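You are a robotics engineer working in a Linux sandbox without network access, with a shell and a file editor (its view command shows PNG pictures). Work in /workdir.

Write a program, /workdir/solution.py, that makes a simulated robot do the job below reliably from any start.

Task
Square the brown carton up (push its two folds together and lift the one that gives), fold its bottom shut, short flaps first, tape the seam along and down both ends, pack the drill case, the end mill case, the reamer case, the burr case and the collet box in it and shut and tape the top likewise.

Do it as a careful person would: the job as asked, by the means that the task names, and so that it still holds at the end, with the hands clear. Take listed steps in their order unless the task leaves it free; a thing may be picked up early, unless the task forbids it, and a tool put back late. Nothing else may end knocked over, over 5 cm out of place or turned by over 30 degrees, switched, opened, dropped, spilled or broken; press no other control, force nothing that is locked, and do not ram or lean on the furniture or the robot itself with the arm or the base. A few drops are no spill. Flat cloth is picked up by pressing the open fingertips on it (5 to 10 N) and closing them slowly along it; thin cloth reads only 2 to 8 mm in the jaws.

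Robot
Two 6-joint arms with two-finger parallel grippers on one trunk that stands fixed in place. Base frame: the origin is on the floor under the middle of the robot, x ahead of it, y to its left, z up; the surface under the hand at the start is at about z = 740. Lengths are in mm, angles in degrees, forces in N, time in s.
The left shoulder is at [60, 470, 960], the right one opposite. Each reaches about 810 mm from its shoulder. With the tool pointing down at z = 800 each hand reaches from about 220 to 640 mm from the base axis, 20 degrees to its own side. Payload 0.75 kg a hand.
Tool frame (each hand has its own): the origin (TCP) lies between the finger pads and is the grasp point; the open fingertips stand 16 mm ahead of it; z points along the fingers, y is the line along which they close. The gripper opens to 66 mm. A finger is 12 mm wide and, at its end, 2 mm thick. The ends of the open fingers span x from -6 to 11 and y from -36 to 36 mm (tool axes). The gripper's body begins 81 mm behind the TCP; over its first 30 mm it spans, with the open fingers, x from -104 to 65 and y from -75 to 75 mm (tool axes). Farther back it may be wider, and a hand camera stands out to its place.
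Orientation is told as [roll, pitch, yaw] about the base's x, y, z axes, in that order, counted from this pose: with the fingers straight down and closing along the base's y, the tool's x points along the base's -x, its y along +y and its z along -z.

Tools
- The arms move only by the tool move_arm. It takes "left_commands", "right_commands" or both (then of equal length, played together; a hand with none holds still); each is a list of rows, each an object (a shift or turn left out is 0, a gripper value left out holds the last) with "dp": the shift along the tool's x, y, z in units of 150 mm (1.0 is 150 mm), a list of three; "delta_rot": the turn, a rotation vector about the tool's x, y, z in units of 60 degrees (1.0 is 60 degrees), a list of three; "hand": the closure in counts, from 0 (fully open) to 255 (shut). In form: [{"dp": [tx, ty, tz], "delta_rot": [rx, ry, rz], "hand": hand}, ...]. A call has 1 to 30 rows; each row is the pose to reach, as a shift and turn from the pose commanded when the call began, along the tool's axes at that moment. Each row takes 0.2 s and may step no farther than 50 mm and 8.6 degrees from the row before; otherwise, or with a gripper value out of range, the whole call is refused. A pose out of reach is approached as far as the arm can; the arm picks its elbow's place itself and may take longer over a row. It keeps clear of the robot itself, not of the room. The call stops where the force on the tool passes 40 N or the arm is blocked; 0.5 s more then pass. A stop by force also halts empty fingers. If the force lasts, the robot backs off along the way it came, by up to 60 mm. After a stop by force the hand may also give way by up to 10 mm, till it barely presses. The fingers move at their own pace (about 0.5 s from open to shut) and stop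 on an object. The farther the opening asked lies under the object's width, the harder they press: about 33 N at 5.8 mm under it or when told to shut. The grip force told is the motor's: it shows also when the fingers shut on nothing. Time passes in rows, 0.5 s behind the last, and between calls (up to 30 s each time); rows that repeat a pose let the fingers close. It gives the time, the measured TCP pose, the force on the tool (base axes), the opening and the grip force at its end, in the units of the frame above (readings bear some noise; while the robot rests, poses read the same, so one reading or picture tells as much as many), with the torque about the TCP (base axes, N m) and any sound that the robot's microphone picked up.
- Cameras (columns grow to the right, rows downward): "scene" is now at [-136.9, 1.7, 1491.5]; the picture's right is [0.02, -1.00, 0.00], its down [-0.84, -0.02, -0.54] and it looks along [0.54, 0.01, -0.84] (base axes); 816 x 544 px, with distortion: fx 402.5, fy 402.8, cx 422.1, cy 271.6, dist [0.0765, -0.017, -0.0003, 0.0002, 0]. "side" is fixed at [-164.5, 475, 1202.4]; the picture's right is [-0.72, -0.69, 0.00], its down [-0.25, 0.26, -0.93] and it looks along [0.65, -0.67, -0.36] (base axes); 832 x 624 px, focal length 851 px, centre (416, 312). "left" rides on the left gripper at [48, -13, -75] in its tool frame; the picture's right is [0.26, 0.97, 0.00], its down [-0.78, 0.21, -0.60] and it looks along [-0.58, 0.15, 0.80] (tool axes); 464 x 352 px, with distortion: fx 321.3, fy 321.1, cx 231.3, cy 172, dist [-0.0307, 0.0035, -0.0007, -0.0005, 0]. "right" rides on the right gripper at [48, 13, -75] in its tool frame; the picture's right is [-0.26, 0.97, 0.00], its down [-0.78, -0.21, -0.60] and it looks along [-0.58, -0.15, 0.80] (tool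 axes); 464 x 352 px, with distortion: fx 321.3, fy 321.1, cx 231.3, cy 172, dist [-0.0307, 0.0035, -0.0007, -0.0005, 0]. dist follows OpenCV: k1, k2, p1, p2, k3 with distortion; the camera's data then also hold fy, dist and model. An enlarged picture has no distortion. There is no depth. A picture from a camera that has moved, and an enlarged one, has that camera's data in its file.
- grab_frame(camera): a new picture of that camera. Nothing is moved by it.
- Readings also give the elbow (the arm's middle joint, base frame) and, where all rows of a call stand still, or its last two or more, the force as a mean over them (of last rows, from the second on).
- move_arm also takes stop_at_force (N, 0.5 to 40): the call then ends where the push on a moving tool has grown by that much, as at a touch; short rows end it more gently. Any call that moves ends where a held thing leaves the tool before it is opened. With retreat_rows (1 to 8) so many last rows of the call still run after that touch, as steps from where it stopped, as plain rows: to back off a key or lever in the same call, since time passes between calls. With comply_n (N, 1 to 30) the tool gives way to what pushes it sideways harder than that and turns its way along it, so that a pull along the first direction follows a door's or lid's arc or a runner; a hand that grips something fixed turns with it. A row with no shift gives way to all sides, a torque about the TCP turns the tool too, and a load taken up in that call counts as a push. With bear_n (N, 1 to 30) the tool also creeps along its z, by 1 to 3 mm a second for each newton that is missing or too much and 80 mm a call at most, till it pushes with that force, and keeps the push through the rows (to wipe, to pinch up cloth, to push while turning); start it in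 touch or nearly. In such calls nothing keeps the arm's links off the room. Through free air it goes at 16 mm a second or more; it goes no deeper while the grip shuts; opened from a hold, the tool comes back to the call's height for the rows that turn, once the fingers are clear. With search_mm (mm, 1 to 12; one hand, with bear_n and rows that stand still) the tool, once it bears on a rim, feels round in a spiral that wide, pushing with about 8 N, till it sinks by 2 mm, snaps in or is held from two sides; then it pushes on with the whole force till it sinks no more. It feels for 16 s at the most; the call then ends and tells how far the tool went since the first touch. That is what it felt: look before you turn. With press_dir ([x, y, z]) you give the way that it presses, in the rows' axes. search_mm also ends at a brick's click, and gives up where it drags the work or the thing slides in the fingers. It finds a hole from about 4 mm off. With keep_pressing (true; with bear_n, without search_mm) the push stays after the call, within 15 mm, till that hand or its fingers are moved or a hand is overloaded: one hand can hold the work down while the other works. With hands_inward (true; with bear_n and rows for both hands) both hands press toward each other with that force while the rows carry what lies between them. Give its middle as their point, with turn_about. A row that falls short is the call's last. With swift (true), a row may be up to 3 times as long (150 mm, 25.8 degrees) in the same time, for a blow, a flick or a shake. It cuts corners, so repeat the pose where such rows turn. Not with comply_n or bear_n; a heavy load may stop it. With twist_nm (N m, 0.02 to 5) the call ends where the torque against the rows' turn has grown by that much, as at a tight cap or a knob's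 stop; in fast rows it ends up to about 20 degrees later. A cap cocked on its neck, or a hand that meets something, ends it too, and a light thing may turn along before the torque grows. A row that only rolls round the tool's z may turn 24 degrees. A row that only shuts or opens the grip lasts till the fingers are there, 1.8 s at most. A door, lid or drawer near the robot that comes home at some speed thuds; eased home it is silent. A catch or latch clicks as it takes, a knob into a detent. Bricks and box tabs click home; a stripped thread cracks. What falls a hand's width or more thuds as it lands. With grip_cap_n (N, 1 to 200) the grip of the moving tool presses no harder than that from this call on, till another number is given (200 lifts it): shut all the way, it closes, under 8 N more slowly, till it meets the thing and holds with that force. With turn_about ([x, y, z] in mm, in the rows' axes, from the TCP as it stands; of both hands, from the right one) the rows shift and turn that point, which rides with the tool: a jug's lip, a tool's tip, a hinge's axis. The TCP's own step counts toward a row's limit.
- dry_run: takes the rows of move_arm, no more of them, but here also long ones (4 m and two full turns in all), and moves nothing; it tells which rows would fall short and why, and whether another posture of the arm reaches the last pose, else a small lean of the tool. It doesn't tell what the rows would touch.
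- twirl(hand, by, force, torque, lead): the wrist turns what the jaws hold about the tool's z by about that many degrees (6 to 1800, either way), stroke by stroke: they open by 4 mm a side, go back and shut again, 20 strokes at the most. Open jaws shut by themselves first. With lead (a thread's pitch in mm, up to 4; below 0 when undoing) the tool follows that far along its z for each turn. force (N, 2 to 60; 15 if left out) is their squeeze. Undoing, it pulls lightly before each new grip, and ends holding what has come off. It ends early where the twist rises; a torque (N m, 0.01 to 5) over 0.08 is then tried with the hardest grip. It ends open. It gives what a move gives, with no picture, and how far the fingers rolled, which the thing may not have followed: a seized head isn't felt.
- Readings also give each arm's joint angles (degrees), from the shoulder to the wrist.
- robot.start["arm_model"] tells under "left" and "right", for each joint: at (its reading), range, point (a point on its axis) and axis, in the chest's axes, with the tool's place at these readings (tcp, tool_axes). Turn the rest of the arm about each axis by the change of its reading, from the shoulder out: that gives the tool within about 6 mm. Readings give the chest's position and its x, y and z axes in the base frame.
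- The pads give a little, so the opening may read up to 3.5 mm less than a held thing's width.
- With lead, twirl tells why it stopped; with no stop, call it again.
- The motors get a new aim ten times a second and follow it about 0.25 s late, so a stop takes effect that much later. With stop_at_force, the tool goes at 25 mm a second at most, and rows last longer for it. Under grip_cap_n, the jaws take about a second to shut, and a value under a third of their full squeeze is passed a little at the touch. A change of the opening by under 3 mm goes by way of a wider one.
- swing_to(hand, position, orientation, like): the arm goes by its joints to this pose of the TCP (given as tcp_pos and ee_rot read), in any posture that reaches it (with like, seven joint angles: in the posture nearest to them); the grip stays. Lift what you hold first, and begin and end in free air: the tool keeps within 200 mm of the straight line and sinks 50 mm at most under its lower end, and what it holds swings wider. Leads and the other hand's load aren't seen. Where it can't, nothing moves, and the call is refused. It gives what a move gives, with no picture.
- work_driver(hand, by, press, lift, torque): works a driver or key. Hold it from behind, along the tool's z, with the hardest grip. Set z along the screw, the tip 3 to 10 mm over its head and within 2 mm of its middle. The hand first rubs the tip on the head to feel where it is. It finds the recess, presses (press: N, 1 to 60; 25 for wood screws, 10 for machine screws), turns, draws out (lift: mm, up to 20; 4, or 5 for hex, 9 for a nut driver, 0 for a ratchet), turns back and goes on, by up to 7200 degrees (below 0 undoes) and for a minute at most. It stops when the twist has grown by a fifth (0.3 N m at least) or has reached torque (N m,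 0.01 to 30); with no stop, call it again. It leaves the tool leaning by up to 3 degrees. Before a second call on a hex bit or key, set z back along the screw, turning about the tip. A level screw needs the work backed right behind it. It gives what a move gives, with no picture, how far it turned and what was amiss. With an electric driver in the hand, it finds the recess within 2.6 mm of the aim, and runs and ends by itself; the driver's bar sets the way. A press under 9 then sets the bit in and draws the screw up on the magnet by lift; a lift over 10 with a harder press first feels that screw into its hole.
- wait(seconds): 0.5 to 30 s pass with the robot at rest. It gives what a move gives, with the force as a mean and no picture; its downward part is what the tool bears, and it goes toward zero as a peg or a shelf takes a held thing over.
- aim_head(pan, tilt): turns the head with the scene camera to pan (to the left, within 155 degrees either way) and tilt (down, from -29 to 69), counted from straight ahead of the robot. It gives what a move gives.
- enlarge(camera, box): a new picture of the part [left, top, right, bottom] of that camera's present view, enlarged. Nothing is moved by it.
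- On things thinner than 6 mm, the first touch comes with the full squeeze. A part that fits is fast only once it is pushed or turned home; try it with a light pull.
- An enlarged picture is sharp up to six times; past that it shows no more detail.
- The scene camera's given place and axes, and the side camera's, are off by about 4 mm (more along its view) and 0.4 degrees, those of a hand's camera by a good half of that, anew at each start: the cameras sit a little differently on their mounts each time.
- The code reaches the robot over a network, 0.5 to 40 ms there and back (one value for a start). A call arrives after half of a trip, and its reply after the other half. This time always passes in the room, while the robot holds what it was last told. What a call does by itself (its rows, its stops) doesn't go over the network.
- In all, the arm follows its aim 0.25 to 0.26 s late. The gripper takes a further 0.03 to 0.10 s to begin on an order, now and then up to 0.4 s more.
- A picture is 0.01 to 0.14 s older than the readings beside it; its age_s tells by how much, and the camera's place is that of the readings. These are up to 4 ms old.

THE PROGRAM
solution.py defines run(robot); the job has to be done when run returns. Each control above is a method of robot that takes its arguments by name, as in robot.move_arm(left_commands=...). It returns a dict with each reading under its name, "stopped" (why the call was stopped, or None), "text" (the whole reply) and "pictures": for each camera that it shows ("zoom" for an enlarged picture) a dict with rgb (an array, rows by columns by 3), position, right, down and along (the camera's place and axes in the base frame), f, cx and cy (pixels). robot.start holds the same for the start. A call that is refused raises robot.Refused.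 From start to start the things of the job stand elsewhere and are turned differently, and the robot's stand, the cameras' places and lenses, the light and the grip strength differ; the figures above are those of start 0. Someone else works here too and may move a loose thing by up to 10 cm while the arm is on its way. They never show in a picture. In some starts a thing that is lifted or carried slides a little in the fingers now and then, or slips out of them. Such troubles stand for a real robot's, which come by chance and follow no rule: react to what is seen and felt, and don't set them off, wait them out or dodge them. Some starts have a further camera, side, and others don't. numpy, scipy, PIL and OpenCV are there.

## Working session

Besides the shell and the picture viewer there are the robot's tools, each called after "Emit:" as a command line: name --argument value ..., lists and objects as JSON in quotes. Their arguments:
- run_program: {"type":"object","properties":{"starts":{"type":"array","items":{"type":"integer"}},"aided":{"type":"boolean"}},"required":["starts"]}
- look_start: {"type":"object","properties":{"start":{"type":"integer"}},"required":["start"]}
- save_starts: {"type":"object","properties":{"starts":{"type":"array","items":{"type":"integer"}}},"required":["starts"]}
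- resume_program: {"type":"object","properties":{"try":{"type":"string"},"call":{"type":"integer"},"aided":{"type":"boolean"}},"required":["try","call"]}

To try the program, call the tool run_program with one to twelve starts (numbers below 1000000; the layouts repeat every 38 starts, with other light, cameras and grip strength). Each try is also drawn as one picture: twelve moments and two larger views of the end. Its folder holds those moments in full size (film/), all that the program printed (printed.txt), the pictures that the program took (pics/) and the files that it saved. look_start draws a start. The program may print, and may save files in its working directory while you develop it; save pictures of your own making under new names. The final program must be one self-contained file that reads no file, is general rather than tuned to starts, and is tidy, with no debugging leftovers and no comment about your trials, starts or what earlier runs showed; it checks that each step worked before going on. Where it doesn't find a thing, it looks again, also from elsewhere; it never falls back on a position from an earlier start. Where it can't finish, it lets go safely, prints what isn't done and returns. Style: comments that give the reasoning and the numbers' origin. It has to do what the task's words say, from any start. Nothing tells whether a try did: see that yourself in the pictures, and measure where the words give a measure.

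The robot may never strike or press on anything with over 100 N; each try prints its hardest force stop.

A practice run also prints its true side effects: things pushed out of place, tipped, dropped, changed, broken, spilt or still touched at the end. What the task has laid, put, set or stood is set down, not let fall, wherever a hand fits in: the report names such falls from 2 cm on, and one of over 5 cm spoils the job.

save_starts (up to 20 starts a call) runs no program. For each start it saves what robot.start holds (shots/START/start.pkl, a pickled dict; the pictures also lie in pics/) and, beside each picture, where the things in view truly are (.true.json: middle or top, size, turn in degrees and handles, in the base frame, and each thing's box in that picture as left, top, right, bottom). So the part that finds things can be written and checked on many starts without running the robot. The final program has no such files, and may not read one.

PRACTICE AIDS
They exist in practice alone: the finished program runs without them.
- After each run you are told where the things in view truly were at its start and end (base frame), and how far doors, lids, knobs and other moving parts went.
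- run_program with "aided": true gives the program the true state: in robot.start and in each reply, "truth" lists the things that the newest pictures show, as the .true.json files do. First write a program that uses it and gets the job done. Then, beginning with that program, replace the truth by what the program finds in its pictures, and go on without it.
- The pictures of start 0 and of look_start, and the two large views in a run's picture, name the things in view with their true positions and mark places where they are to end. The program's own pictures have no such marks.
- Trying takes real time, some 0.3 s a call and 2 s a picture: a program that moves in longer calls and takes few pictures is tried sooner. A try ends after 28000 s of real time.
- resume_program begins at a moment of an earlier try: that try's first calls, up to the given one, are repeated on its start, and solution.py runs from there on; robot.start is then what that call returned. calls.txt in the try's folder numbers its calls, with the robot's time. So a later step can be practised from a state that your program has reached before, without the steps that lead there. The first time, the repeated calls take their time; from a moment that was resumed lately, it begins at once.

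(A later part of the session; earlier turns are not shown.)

```bash
cd /workdir; cat src/b_arms.py; cat src/d_eyes.py
```

```text
# ---------------------------------------------------------------------------------------------
# Moving

# Waist, shoulder and elbow at rest: the wrist is 500 mm over the table and out at the side, so
# the hand may turn any way there, and it hides none of the work from the head's camera.
REST = {LEFT: vec(18, -15, 100, 0, 85, 0), RIGHT: vec(-10, -15, 100, 0, 85, 0)}


class Arm:
    """What has been asked of one arm, and how to ask so that it gets there."""

    def __init__(self, hand):
        self.hand = hand
        self.zero = np.zeros(6)             # true joint angles less the read ones
        self.load = (0.0, NONE)             # weight in the hand, and its middle in the tool's axes

    def restart(self, q):
        """Take the place where the arm is as its goal: at the beginning, and after a stop."""
        self.goal, self.q = chain(self.hand, q)[0], q
        self.bias, self.drag = np.zeros(6), np.zeros(6)
        self.sent = self.command(self.q, NONE)

    def command(self, q, push):
        """The pose to command so that the soft joints come to rest at q, exerting `push`."""
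        self.drag = np.clip(self.drag + (q - self.q) / 0.15, -1, 1)
        self.q = q
        pose, J = chain(self.hand, q)
        weight, middle = self.load
        wrench = np.r_[push, NONE][:6] + np.r_[weight * Z, np.cross(pose.R @ middle / 1000, weight * Z)]
        give = np.degrees(J.T @ wrench / STIFFNESS)
        aim = q - self.zero - droop(q, J) + FRICTION_LAG * self.drag + self.bias + give
        return chain(self.hand, aim)[0]


class Motion:
    """Moves of one or both hands. Arguments named `paths`, `poses` or `jaws` map hands to theirs."""

    def __init__(self, robot):
        self.robot, self.reading, self.heard = robot, robot.start, ''
        self.arms = {hand: Arm(hand) for hand in HANDS}
        self.restart()

    def call(self, name, **arguments):
        try:
            reply = getattr(self.robot, name)(**arguments)
        except self.robot.Refused as refusal:
            raise Trouble(f'{name} was refused: {refusal}') from None
        if 'left_tcp_pos' in reply:
            self.reading = reply
        self.heard += ''.join(line for line in reply['text'].splitlines() if 'heard' in line)
        return reply

    def restart(self):
        for hand, arm in self.arms.items():
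            arm.restart(self.joints(hand))

    def joints(self, hand):
        """The true joint angles. The third of the seven readings is a dummy."""
        return np.delete(self.reading[hand + '_joint angles'], 2) + self.arms[hand].zero

    def pose(self, hand):
        return chain(hand, self.joints(hand))[0]

    def set_zero(self, hand, zero):
        arm = self.arms[hand]
        arm.q, arm.zero = arm.q + zero - arm.zero, zero
        arm.goal = chain(hand, arm.q)[0]

    def opening(self, hand):
        return self.reading[hand + '_gripper_width']

    def goal(self, hand):
        return self.arms[hand].goal

    def lag(self, hand):
        return self.goal(hand).p - self.pose(hand).p

    def send(self, rows, jaws=None, **options):
        """Play rows of (joint angles, push), at most 30 a call and less than half a turn."""
        commands = {hand: [] for hand in rows}
        last = [self.arms[hand].sent for hand in rows]
        for row in zip(*rows.values()):
            poses = [self.arms[hand].command(*wish) for hand, wish in zip(rows, row)]
            count = max(between(a, b, 49, 8.5) for a, b in zip(last, poses))    # a row's limits
            for hand, a, b in zip(rows, last, poses):
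                commands[hand] += blend(a, b, count)
            last = poses
        while any(commands.values()):
            count = 0
            for row in zip(*(commands[hand][:30] for hand in rows)):
                if count and any(np.linalg.norm(turn_between(self.arms[hand].sent.R, pose.R)) > 160
                                 for hand, pose in zip(rows, row)):
                    break
                count += 1
            arguments = {}
            for hand in rows:
                origin = self.arms[hand].sent
                grip = {'hand': round(255 * (1 - min(jaws[hand], 66) / 66))} if hand in (jaws or ()) else {}
                arguments[hand + '_commands'] = [
                    {'dp': (origin.R.T @ (pose.p - origin.p) / 150).tolist(),
                     'delta_rot': (turn_between(origin.R, pose.R) / 60).tolist(), **grip}
                    for pose in commands[hand][:count]]
            try:
                reply = self.call('move_arm', **arguments, **options)
            except Trouble:
                self.restart()
                raise
            for hand in rows:
                self.arms[hand].sent, commands[hand] = commands[hand][count - 1], commands[hand][count:]
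            if reply['stopped'] or 'out of reach' in reply['text']:
                self.restart()
                raise Trouble(reply['stopped'] or 'a pose was out of reach')

    def follow(self, paths, step=30, turn=6, jaws=None, **options):
        """Move in straight lines through lists of poses, at `step` mm and `turn` degrees a row.
        A push changes by 1.5 N a row at most, since it stands for a shift of some millimetres."""
        rows = {hand: [] for hand in paths}
        last = {hand: self.goal(hand) for hand in paths}
        q = {hand: self.arms[hand].q for hand in paths}
        for poses in zip(*paths.values()):
            count = max(max(between(last[hand], pose, step, turn),
                            int(np.linalg.norm(pose.push[:3] - last[hand].push[:3]) / 1.5) + 1)
                        for hand, pose in zip(paths, poses))
            for hand, pose in zip(paths, poses):
                for row in blend(last[hand], pose, count):
                    following, spare = nearest_posture(hand, row, q[hand])
                    if spare < 0 or np.abs(following - q[hand]).max() > 40:
                        raise Trouble(f'the {hand} hand cannot reach {np.round(row.p)}')
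                    q[hand] = following
                    rows[hand].append((following, row.push))
                last[hand] = pose
        for hand in paths:
            self.arms[hand].goal = last[hand]
        self.send(rows, jaws, **options)

    def move(self, hand, *poses, jaw=None, **options):
        self.follow({hand: poses}, jaws=None if jaw is None else {hand: jaw}, **options)

    def both(self, *pairs, **options):
        """Move through pairs of (left pose, right pose)."""
        self.follow(dict(zip(HANDS, zip(*pairs))), **options)

    def grip(self, jaws, **options):
        self.follow({hand: [self.goal(hand)] * 2 for hand in jaws}, jaws=jaws, **options)

    def trim(self, *hands):
        """In free air: take what the joints now miss their goal by into all later commands."""
        for hand in hands:
            arm = self.arms[hand]
            arm.bias = arm.bias + arm.q - self.joints(hand)

    def glide(self, routes, jaws=None):
        """Move by the joints through lists of joint angles; the hand that is done first waits."""
        rows = {}
        for hand, route in routes.items():
            q, rows[hand] = self.arms[hand].q, []
            for target in route:
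                poses = [chain(hand, q + k * (target - q))[0] for k in np.linspace(0, 1, 9)]
                count = max(int(np.abs(target - q).max() / 8) + 1,
                            *(between(a, b, 40 / 8, 7.5 / 8) for a, b in zip(poses, poses[1:])))
                rows[hand] += [(q + (target - q) * k / count, NONE) for k in range(1, count + 1)]
                q = target
        count = max(map(len, rows.values()))
        for hand, row in rows.items():
            row += row[-1:] * (count - len(row))
            self.arms[hand].goal = chain(hand, row[-1][0])[0]
        self.send(rows, jaws)
        for hand in routes:
            if np.abs(self.joints(hand) - self.arms[hand].q).max() > 25:
                self.restart()
                raise Trouble(f'the {hand} arm took another posture than the one asked for')

    def rest(self, *hands, jaws=None):
        """Draw the arms back to their rest, leaving the wrists as they are."""
        self.glide({hand: [np.r_[REST[hand][:3], self.arms[hand].q[3:]]] for hand in hands}, jaws)

    def travel(self, targets, jaws=None):
        """Go to joint angles by way of the rest, where the wrist has room to turn. It bends from
        one side to the other with both of its rolls still, which takes it straight through its
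        singularity."""
        routes = {}
        for hand, target in targets.items():
            q, arm = self.arms[hand].q, REST[hand][:3]
            bent = np.copysign(max(abs(q[4]), 30), q[4])
            routes[hand] = [np.r_[arm, q[3], bent, q[5]], np.r_[arm, target[3:]], target]
            if q[4] * target[4] < 0:
                routes[hand].insert(1, np.r_[arm, target[3], np.copysign(30, q[4]), target[5]])
        self.glide(routes, jaws)

    def begin(self, paths, jaws=None):
        """Travel to the first poses of paths, in the postures that can follow them best."""
        targets = {}
        for hand, poses in paths.items():
            options = [(margin(hand, poses, q), q) for q in postures(hand, poses[0])[0]]
            spare, targets[hand] = max(options, key=lambda option: min(option[0], 12) + (option[1][4] > 0))
            if spare < 0:
                raise Trouble(f'the {hand} hand cannot work at {np.round(poses[-1].p)}')
        self.travel(targets, jaws)
        self.trim(*paths)


# ---------------------------------------------------------------------------------------------
# Looking

# Pan and tilt of the head: the first shows the whole table, the others are for looking again.
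HEAD = [(-8, 50), (12, 54), (-30, 48)]

# Postures in which the head's camera sees both open fingers against the table: the place of the
# fingertips, the heading, lean and roll of `leaning`, and which way the wrist is bent. Of many
# such, these leave the least doubt about the joints' zeros (under 2 mm at the fingertips).
SHOWINGS = {LEFT: [(290, 110, 890, -40, 80, 30, 0), (430, 40, 880, -100, 40, 180, 0),
                   (280, 140, 880, -150, 30, -30, 0), (300, 140, 930, -110, 80, 60, 0),
                   (330, 20, 980, -40, 90, 60, 0), (390, 30, 840, -120, 40, 0, 1)],
            RIGHT: [(300, -440, 860, 60, 60, 0, 0), (350, -300, 980, 10, 90, 0, 0),
                    (280, -120, 940, 90, 80, 180, 0), (430, -140, 850, 60, 60, 0, 1),
                    (320, -370, 950, 60, 90, 120, 1), (430, -200, 850, 130, 30, -150, 1)]}

# How far the camera's place and axes (as told) and each arm's joint zeros (as measured) may be off.
DOUBT = np.r_[4, 4, 6, 0.4, 0.4, 0.4, [1, 0.5, 0.8, 2, 2, 2.5] * 2]


class Eyes:
    """The head's camera, brought into agreement with the arms, and the hands' cameras."""

    def __init__(self, motion):
        self.motion, self.mounting, self.white = motion, np.zeros(6), None
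        self.head = self.whole = self.backdrop = None

    def aim(self, head):
        if head != self.head:
            self.motion.call('aim_head', pan=head[0], tilt=head[1])
            self.whole = self.motion.call('grab_frame', camera='scene')['pictures']['scene']
            self.head = head

    def view(self, point, width, head=HEAD[0]):
        """A picture from the head of about `width` mm round a point."""
        self.aim(head)
        whole = View(self.whole, vec(0, 0, 255))
        size = vec(*whole.shape[::-1])
        part = size * min(1, width * whole.scale(point) / size[0])
        corner = np.clip(whole.pixels(point)[0] - part / 2, 0, size - part)
        box = np.int32([*corner, *(corner + part)]).tolist()
        view = View(self.motion.call('enlarge', camera='scene', box=box)['pictures']['zoom'], self.white)
        self.white = view.white
        return view.remounted(self.mounting)

    def hand_view(self, hand):
        """A picture from a hand, placed where the hand truly is."""
        height, width = self.motion.robot.start['pictures'][hand]['rgb'].shape[:2]
        view = View(self.motion.call('enlarge', camera=hand, box=[0, 0, width, height])['pictures']['zoom'])
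        q = self.motion.joints(hand)
        true, read = (chain(hand, angles)[0] for angles in (q, q - self.motion.arms[hand].zero))
        turn = true.R @ read.R.T
        view.position, view.frame = true.p + turn @ (view.position - read.p), turn @ view.frame
        return view

    def calibrate(self):
        """Show the fingers to the head's camera, and find the camera's error and the joints'
        zeros that put them where they were seen."""
        motion, sightings = self.motion, []
        for pair in zip(*SHOWINGS.values()):
            motion.travel({hand: postures(hand, tip_at(vec(x, y, z), leaning(heading(way), lean, roll)))[0][bent]
                           for hand, (x, y, z, way, lean, roll, bent) in zip(HANDS, pair)},
                          {LEFT: 66, RIGHT: 66})
            for hand in HANDS:
                view = self.view(tip_of(motion.pose(hand)), 300)
                sightings += [(hand, motion.joints(hand), view, side, pixel)
                              for side, pixel in find_tips(view, motion.pose(hand)).items()]
        motion.rest(*HANDS)

        def misses(errors):
            zeros, rows = dict(zip(HANDS, errors[6:].reshape(2, 6))), []
            for hand, q, view, side, pixel in sightings:
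                end = tip_of(chain(hand, q + zeros[hand])[0], side)
                rows.append((view.remounted(errors[:6]).pixels(end)[0] - pixel) / view.scale(end))
            return np.reshape(rows, (-1, 2))

        # A fingertip is found within about 1 mm; a wrong find loses its weight round by round.
        errors, weights = np.zeros(18), np.ones(len(sightings))
        for tolerance in (8, 4, 2.5, 2.5):
            errors = least_squares(lambda x: np.r_[(misses(x).T * weights).ravel(), x / DOUBT], errors).x
            weights = 1 / (1 + np.sum(misses(errors) ** 2, axis=1) / tolerance ** 2)
        for hand, zero in zip(HANDS, errors[6:].reshape(2, 6)):
            if sum(weight > 0.5 for weight, seen in zip(weights, sightings) if seen[0] == hand) < 6:
                raise Trouble(f'the {hand} fingers were not seen well enough to aim them')
            motion.set_zero(hand, zero)
        self.mounting = errors[:6]
        return misses(errors)

    def search(self, name, find, point, width):
        """Look near a point, then more widely and with the head turned elsewhere."""
        looks = [(point, width, HEAD[0]), (point, width + 300, HEAD[0])]
        looks += [(vec(450, y, TABLE), 800, head) for head in HEAD for y in (150, -200, -550)]
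        for look in looks:
            found = find(self.view(*look))
            if found is not None:
                return found
        raise Trouble(f'the {name} was not found')

    def map_table(self, things):
        """Map the table, and note the card-coloured drawings behind it."""
        view = self.view(vec(450, -150, TABLE), 1500)
        card = np.uint8(view.coloured('card') > 0.2) & ~cv2.dilate(view.outline(*things), np.ones((15, 15)))
        self.backdrop = view, cv2.dilate(card, np.ones((5, 5)))
        return TableMap(view, things)

    def card(self, view):
        """Evidence for the carton alone: none from the drawings, the tape or the orange case."""
        first, drawings = self.backdrop
        square = block((450, 0, TABLE), (200, 200, 0))[::2]
        warp = cv2.getPerspectiveTransform(np.float32(first.pixels(square)), np.float32(view.pixels(square)))
        drawings = cv2.warpPerspective(drawings, warp, view.shape[::-1], flags=cv2.INTER_NEAREST)
        evidence = view.evidence('card')
        doubtful = np.maximum(drawings, ramp(view.strength, 0.5, 0.65))
        return np.float32(np.where(evidence > 0, evidence * (1 - doubtful), evidence))
```

```bash
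cd /workdir; cat src/c_vision.py
```

```text
# ---------------------------------------------------------------------------------------------
# Seeing

# A tint is the logarithms of red over green and of green over blue, less the table top's; shade
# hardly changes it. For each colour: its tint's direction, how far that may be off (halfway to
# the next colour), and the least strength. Orange and card differ in strength alone.
COLOURS = {'red': (5, 22, 0.38), 'orange': (52, 15, 0.46), 'card': (54, 22, 0.17),
           'yellow': (80, 13, 0.5), 'green': (144, 40, 0.27), 'blue': (238, 40, 0.29)}


def ramp(values, low, high):
    return np.clip((values - low) / (high - low), 0, 1)


def block(middle, size):
    corners = np.array([[x, y, z] for x in (-1, 1) for y in (-1, 1) for z in (-1, 1)])
    return vec(*middle) + corners * vec(*size) / 2


def drum(middle, radius, height):
    return np.array([vec(*middle) + radius * heading(angle) + z * Z
                     for angle in range(0, 360, 15) for z in (-height / 2, height / 2)])


def placed(points, place, z=TABLE):
    """Points of a thing that stands at place = (x, y, yaw)."""
    return points @ rot(Z, place[2]).T + vec(place[0], place[1], z)


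def maximise(score, guess, steps, rounds=2):
    """Nelder and Mead's search, begun anew with shorter steps since it may stall on a ridge."""
    for scale in 0.5 ** np.arange(rounds):
        simplex = np.vstack([guess, guess + scale * np.diag(steps)])
        guess = minimize(lambda x: -score(x), guess, method='Nelder-Mead',
                         options={'initial_simplex': simplex, 'xatol': 0.15, 'fatol': np.inf,
                                  'maxfev': 90 * len(guess)}).x
    return guess


class View:
    """An enlarged picture, which has no distortion, with its camera and its colours."""

    def __init__(self, picture, white=None):
        self.position = picture['position']
        self.frame = np.column_stack([picture[name] for name in ('right', 'down', 'along')])
        self.f, self.centre = picture['f'], vec(picture['cx'], picture['cy'])
        image = cv2.GaussianBlur(picture['rgb'].astype(np.float32), (0, 0), 0.7) + 4
        tint, level = -np.diff(np.log(image), axis=2), image.max(2)
        self.white = self.table_colour(tint, level) if white is None else white
        tint -= self.white[:2]
        self.strength, self.hue = cv2.cartToPolar(tint[..., 0], tint[..., 1], angleInDegrees=True)
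        self.level = level / np.float32(self.white[2])
        self.shape = level.shape

    @staticmethod
    def table_colour(tint, level):
        """The commonest of the bright and nearly grey colours."""
        tint, level, white = tint[::3, ::3], level[::3, ::3], vec(0.02, 0.1)
        for radius in (0.2, 0.1, 0.06):
            near = ((np.linalg.norm(tint - white, axis=2) < radius)
                    & (level > 0.6 * np.percentile(level, 95)))
            if near.sum() < 50:
                raise Trouble('the table is not in view')
            white = np.median(tint[near], axis=0)
        return np.r_[white, np.median(level[near])]

    def remounted(self, error):
        """The same picture from a camera shifted and turned by `error`, in its own axes."""
        view = copy(self)
        view.position = self.position + self.frame @ error[:3]
        view.frame = self.frame @ Rotation.from_rotvec(error[3:], degrees=True).as_matrix()
        return view

    def pixels(self, points):
        local = (np.atleast_2d(points) - self.position) @ self.frame
        return self.centre + self.f * local[:, :2] / np.maximum(local[:, 2:], 10)

    def point(self, pixel, z):
        """Where the ray through a pixel meets the height z."""
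        ray = self.frame @ np.r_[(pixel - self.centre) / self.f, 1]
        return self.position + ray * (z - self.position[2]) / ray[2]

    def scale(self, point):
        """Pixels for each mm at a point."""
        return self.f / ((point - self.position) @ self.frame[:, 2])

    def coloured(self, *names):
        """From 0 to 1: how surely each pixel has one of the colours."""
        best = 0
        for hue, off, least in (COLOURS[name] for name in names):
            best = np.maximum(best, ramp(self.strength, 0.7 * least, 1.3 * least)
                              * ramp(np.abs(wrap(self.hue - hue)), off + 4, off - 4))
        return best * ramp(self.level, 0.08, 0.16)

    def dark(self):
        """From 0 to 1: the robot's own grey, which is under half as bright as the table."""
        return ramp(self.level, 0.55, 0.4) * ramp(self.strength, 0.3, 0.2)

    def evidence(self, *names):
        """1 for the colours, -1 for others, and 0 where the robot may hide something."""
        match = self.coloured(*names)
        return (match - (1 - match) * (1 - self.dark())).astype(np.float32)

    def outline(self, *solids):
        """A mask of the convex solids, each given by its corners."""
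        mask = np.zeros(self.shape, np.uint8)
        for corners in solids:
            hull = cv2.convexHull(np.int32(np.clip(self.pixels(corners), -4000, 4000) * 16))
            cv2.fillConvexPoly(mask, hull, 1, shift=4)
        return mask

    def total(self, evidence, *solids):
        """The evidence within the solids' outline, and the outline's area."""
        mask = self.outline(*solids)
        area = cv2.countNonZero(mask)
        return cv2.mean(evidence, mask)[0] * area, max(area, 1)

    def blobs(self, mask, z, least):
        """The middles of a mask's patches of over `least` mm2, taken to lie at the height z."""
        _, _, stats, middles = cv2.connectedComponentsWithStats(np.uint8(mask))
        points = [self.point(middle, z) for middle in middles[1:]]
        return [point for point, area in zip(points, stats[1:, 4])
                if area > least * self.scale(point) ** 2 and 150 < point[0] < 800]


# The cases in the order of packing: colour, and length, width and height. A white label covers
# four fifths of each lid's length and width.
CASES = {'drill case': ('blue', vec(110, 45, 22)), 'end mill case': ('orange', vec(105, 40, 24)),
         'reamer case': ('green', vec(120, 26, 26)), 'burr case': ('red', vec(85, 36, 20)),
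         'collet box': ('yellow', vec(45, 45, 48))}


def find_case(view, name, near=None):
    """The place of a case on the table, or None. The label and its rim tell it from the tape
    roll, the gun's handle and the drawings on the leaflet, which have the same colours."""
    colour, size = CASES[name]
    body, halo = block(size * Z / 2, size), block(size * Z / 2, size + 12)
    lid, label = block(size * Z, size * (1, 1, 0)), block(size * Z, size * (0.8, 0.75, 0))
    evidence, hidden = view.evidence(colour), view.dark() > 0.5
    tinted = (view.strength > 0.15) & (np.abs(wrap(view.hue - COLOURS[colour][0])) < 30)

    def score(place):
        return (view.total(evidence, placed(body, place))[0]
                - 1.5 * view.total(evidence, placed(label, place))[0])

    def best_turn(middle):
        return max((vec(*middle[:2], yaw) for yaw in range(0, 180, 10)), key=score)

    def quality(place):
        masks = [view.outline(placed(solid, place)) > 0 for solid in (label, lid, body, halo)]
        if masks[1].sum() < 0.4 * size[0] * size[1] * view.scale(vec(*place[:2], TABLE)) ** 2:
            return -1
        rim, around = masks[1] & ~masks[0] & ~hidden, masks[3] & ~masks[2]
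        return min(np.sum(tinted[rim]) / (rim.sum() + 20) - 0.2,
                   np.mean(view.strength[masks[0]] < 0.2), np.mean(evidence[around] < 0.5) - 0.3)

    patches = cv2.morphologyEx(np.uint8(evidence > 0), cv2.MORPH_CLOSE, np.ones((5, 5)))
    middles = view.blobs(patches, TABLE + 0.7 * size[2], 300) + ([] if near is None else [near])
    places = [maximise(score, best_turn(maximise(score, guess, vec(6, 6, 6), 1)), vec(4, 4, 5))
              for guess in sorted(map(best_turn, middles), key=quality)[-3:]]
    best = max(places, key=quality, default=None)
    return best if best is not None and quality(best) > 0.4 else None


# The tape gun lies on its side. Its frame has its origin 29 mm over the table, x from the handle
# to the roller and z up. Handle, tape roll and hub, with their colours:
GUN_HEIGHT = TABLE + 29
GUN_PARTS = [(block((-91, -17.5, 0), (122, 20, 34)), ('blue',)),
             (drum((41.5, 7, 0), 55, 50), ('orange', 'blue')),
             (drum((41.5, 7, 25), 37, 1), ('blue',))]


def find_gun(view):
    evidence = [view.evidence(*colours) for _, colours in GUN_PARTS]

    def totals(place):
        return np.array([view.total(part, placed(solid, place, GUN_HEIGHT))
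                         for part, (solid, _) in zip(evidence, GUN_PARTS)])

    guesses = [vec(*(hub - rot(Z, yaw) @ vec(41.5, 7, 0))[:2], yaw)
               for hub in view.blobs(evidence[2] > 0, GUN_HEIGHT + 25, 1200)
               for yaw in range(-180, 180, 10)]
    if not guesses:
        return None
    place = maximise(lambda x: totals(x)[:, 0].sum(),
                     max(guesses, key=lambda x: totals(x)[:, 0].sum()), vec(5, 5, 4))
    found, areas = totals(place).T
    return place if (found / areas).min() > 0.4 else None


# The carton's walls, between their creases, and its flaps.
LONG, SHORT, DEPTH = 200.0, 150.0, 96.0
LONG_FLAP, SHORT_FLAP = 75.0, 70.0
FLAPS = (SHORT_FLAP, SHORT_FLAP, LONG_FLAP, LONG_FLAP)


def find_flat(view):
    """The middle of the flat carton, and the heading from its left fold to its right one when
    its print is upright. The slots between the flaps lie 25 mm to the left of the middle."""
    evidence = view.evidence('card')
    sheet = block((0, 0, 5), (LONG + SHORT, DEPTH + 2 * LONG_FLAP, 6))
    slots = [block((-25, side * 85, 10), (14, 50, 0)) for side in (-1, 1)]

    def score(place):
        return view.total(evidence, placed(sheet, place))[0]

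    def slot_depth(place):
        width = int(15 * view.scale(vec(*place[:2], TABLE)))
        lines = cv2.morphologyEx(view.level, cv2.MORPH_BLACKHAT, np.ones((width, width)))
        return view.total(lines, *(placed(slot, place) for slot in slots))[0]

    guesses = [vec(*middle[:2], yaw) for middle in view.blobs(evidence > 0, TABLE + 8, 25000)
               for yaw in range(0, 180, 10)]
    if not guesses:
        return None
    place = maximise(score, max(guesses, key=score), vec(10, 10, 5))
    whole = cv2.contourArea(cv2.convexHull(np.float32(view.pixels(placed(sheet, place)))))
    if score(place) < 0.65 * whole:
        return None
    place = max(place, place + vec(0, 0, 180), key=slot_depth)
    return vec(*place[:2], wrap(place[2]))


class Carton(namedtuple('Carton', 'x y yaw skew height flaps')):
    """The standing carton: its middle, the heading of `along`, how far the short walls are off
    square, the rim's height, and the upper flaps' angles inward from upright. These are in the
    order of `sides`: the short ones of the left and the right hand, the near and the far one."""

    @property
    def rim(self):
        return vec(self.x, self.y, self.height)

    @property
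    def along(self):
        return heading(self.yaw)

    @property
    def across(self):
        return heading(self.yaw + 90)

    @property
    def sides(self):
        """For each wall: the middle of its top edge, half of that edge, and the way inward."""
        long, short = (LONG / 2 + 2) * self.along, (SHORT / 2 + 2) * heading(self.yaw + 90 + self.skew)
        ends = [(self.rim + k * long, short, -k * heading(self.yaw + self.skew)) for k in (1, -1)]
        return ends + [(self.rim + k * short, long, -k * self.across) for k in (1, -1)]

    def solids(self):
        middle, half, _ = self.sides[0]
        corners = [self.rim + 1.02 * (i * (middle - self.rim) + j * half) for i in (-1, 1) for j in (-1, 1)]
        body = np.vstack([corners, np.array(corners) + (TABLE - self.height) * Z])
        return [body] + [
            np.array([hinge + 0.98 * i * half + j * length * (Z * cos(angle) + inward * sin(angle))
                      for i in (-1, 1) for j in (0, 1)])
            for (hinge, half, inward), angle, length in zip(self.sides, self.flaps, FLAPS)]


def fit_carton(view, evidence, solids, guess, steps):
    """The values (x, y, yaw, skew) whose solids cover the card best, or None. The search begins
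    on a grid, since the carton may have been moved by 10 cm."""
    def score(values):
        return view.total(evidence, *solids(values))[0]

    grid = [guess + (x, y, yaw, 0) for x in range(-100, 101, 25) for y in range(-100, 101, 25)
            for yaw in (-25, 0, 25)]
    values = maximise(score, max(grid, key=score), steps)
    inside = evidence[view.outline(*solids(values)) > 0]
    seen = inside.size > 0 and np.mean(inside > 0.5) > 0.35 and np.mean(inside < -0.5) < 0.12
    return values if seen else None


def lying_middle(values):
    """The middle of the squared carton that still lies on a long wall; its short walls lean
    by `skew` towards its heading."""
    return vec(*values[:2], TABLE + 2 + (SHORT / 2 + 2) * cos(values[3]))


def find_lying(view, evidence, guess):
    def solids(values):
        wall = (SHORT / 2 + 3.5) * (Z * cos(values[3]) + X * sin(values[3]))
        corners = [i * (LONG / 2 + 3.5) * X + j * wall + k * (DEPTH / 2 + LONG_FLAP) * Y
                   for i in (-1, 1) for j in (-1, 1) for k in (-1, 1)]
        return [placed(np.array(corners), values, lying_middle(values)[2])]

    return fit_carton(view, evidence, solids, guess, vec(10, 10, 6, 10))


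def find_standing(view, evidence, guess):
    """Walls and flaps are fitted in turn. A flap whose outline lies within the rest gives no
    evidence, and keeps the angle of the guess."""
    def walls(carton):
        values = fit_carton(view, evidence, lambda x: Carton(*x, *carton[4:]).solids(),
                            vec(*carton[:4]), vec(8, 8, 5, 6))
        return None if values is None else Carton(*values, *carton[4:])

    def with_flap(carton, side, angle):
        return carton._replace(flaps=carton.flaps[:side] + (angle,) + carton.flaps[side + 1:])

    carton, doubt = guess, 3 * view.scale(guess.rim) ** 2        # mm2 for each degree
    for _ in range(3):
        before, carton = carton, walls(carton) or carton
        for side in range(4):
            carton = max((with_flap(carton, side, angle) for angle in range(-110, 111, 5)),
                         key=lambda option: view.total(evidence, *option.solids())[0]
                         - doubt * abs(option.flaps[side] - guess.flaps[side]))
        if np.abs(np.subtract(carton.flaps, before.flaps)).max() <= 5:
            break
    return walls(carton)


def find_tips(view, pose):
    """The pixels where the ends of the open fingers are seen, by their side in the tool's y.
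    Each makes a dark wedge, once the opening in its frame is filled, with lighter all round."""
    sides, scale = (-34, 34), view.scale(pose.p)
    ends = view.pixels([tip_of(pose, side) for side in sides])
    near, pattern = np.zeros(view.shape, np.uint8), np.zeros(view.shape, np.float32)
    for side, end in zip(sides, ends):
        cv2.circle(near, np.int32(end).tolist(), int(26 * scale), 1, -1)
        finger = finger_points(66)
        finger = finger[finger[:, 1] * side > 0]
        inner = finger * (1, 0, 1) + (side - np.sign(side)) * Y
        pattern += view.outline(pose.p + np.vstack([finger, inner]) @ pose.R.T)
    pattern = np.float32(near * (1.5 * np.minimum(pattern, 1) - 0.5))
    dark = np.float32(ramp(view.level, 0.5, 0.35) * ramp(view.strength, 0.4, 0.25))
    disc = cv2.getStructuringElement(cv2.MORPH_ELLIPSE, (int(14 * scale),) * 2)
    reach = int(35 * scale)                 # the fingers have been seen up to 25 mm off
    filled = np.pad(cv2.morphologyEx(dark, cv2.MORPH_CLOSE, disc), reach)
    _, best, _, corner = cv2.minMaxLoc(cv2.matchTemplate(filled, pattern, cv2.TM_CCORR))
    if best < 0.4 * pattern[pattern > 0].sum() + 1:
        return {}
    pixels, found = np.argwhere(dark > 0.5)[:, ::-1], {}
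    for side, end in zip(sides, ends):
        close = pixels[np.linalg.norm(pixels - (end + corner - reach), axis=1) < 10 * scale]
        ahead = close @ unit(end - view.pixels(tip_of(pose, side) - pose.R[:, 2])[0])
        if len(close):
            found[side] = close[ahead > ahead.max() - 3 * scale].mean(0)
    return found


class TableMap:
    """Where the table is clear, in cells of 5 mm: the smooth, pale patch round the things of the
    job, and the places that these take up. It ends at the table's edges and at the dark lines
    under the leaflet and the parcels."""
    CELL, CORNER, SHAPE = 5.0, vec(200, -800), (120, 270)

    def __init__(self, view, things):
        shade = cv2.GaussianBlur(np.log(view.level), (0, 0), 1.2)
        slope = np.hypot(*np.gradient(shade)) * view.scale(vec(450, 0, TABLE))     # for each mm
        clear = np.uint8((slope < 0.012) & (view.strength < 0.1) & (view.level > 0.6))
        taken = cv2.dilate(view.outline(*things), np.ones((15, 15)))
        cells = np.dstack([*np.indices(self.SHAPE) * self.CELL, np.full(self.SHAPE, TABLE)])
        pixels = np.float32(view.pixels(cells.reshape(-1, 3) + np.r_[self.CORNER, 0]))
        clear, taken = (cv2.remap(mask, pixels.reshape(*self.SHAPE, 2), None, cv2.INTER_NEAREST)
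                        for mask in (cv2.erode(clear, np.ones((3, 3))), taken))
        _, patches = cv2.connectedComponents(cv2.morphologyEx(clear, cv2.MORPH_OPEN, np.ones((4, 4))))
        around = np.bincount(patches[:70][cv2.dilate(taken, np.ones((9, 9)))[:70] > 0])
        table = np.isin(patches, np.flatnonzero(around[1:] > 20) + 1) | (taken > 0)
        self.table = cv2.morphologyEx(np.uint8(table), cv2.MORPH_CLOSE, np.ones((3, 3)))
        self.room = self.CELL * cv2.distanceTransform(self.table, cv2.DIST_L2, 5)

    def room_at(self, points):
        """How far the nearest of these points lies within the clear table."""
        cells = np.int32(np.round((points[:, :2] - self.CORNER) / self.CELL))
        return self.room[tuple(np.clip(cells, 0, np.subtract(self.SHAPE, 1)).T)].min()

    def behind(self):
        """Boxes for whatever stands behind the clear table, as high as the leaflet (265 mm)."""
        boxes = []
        for first in range(0, self.SHAPE[1], 6):
            depths = [np.flatnonzero(column).max() for column in self.table[:, first:first + 6].T
                      if column[:70].sum() > 40]
            if depths:
                x, y = self.CORNER + self.CELL * vec(np.median(depths) + 1, first + 2.5)
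                boxes.append(Box(vec(max(x, 560) + 200, y, TABLE), np.eye(3), vec(200, 15, 265)))
        return boxes
```

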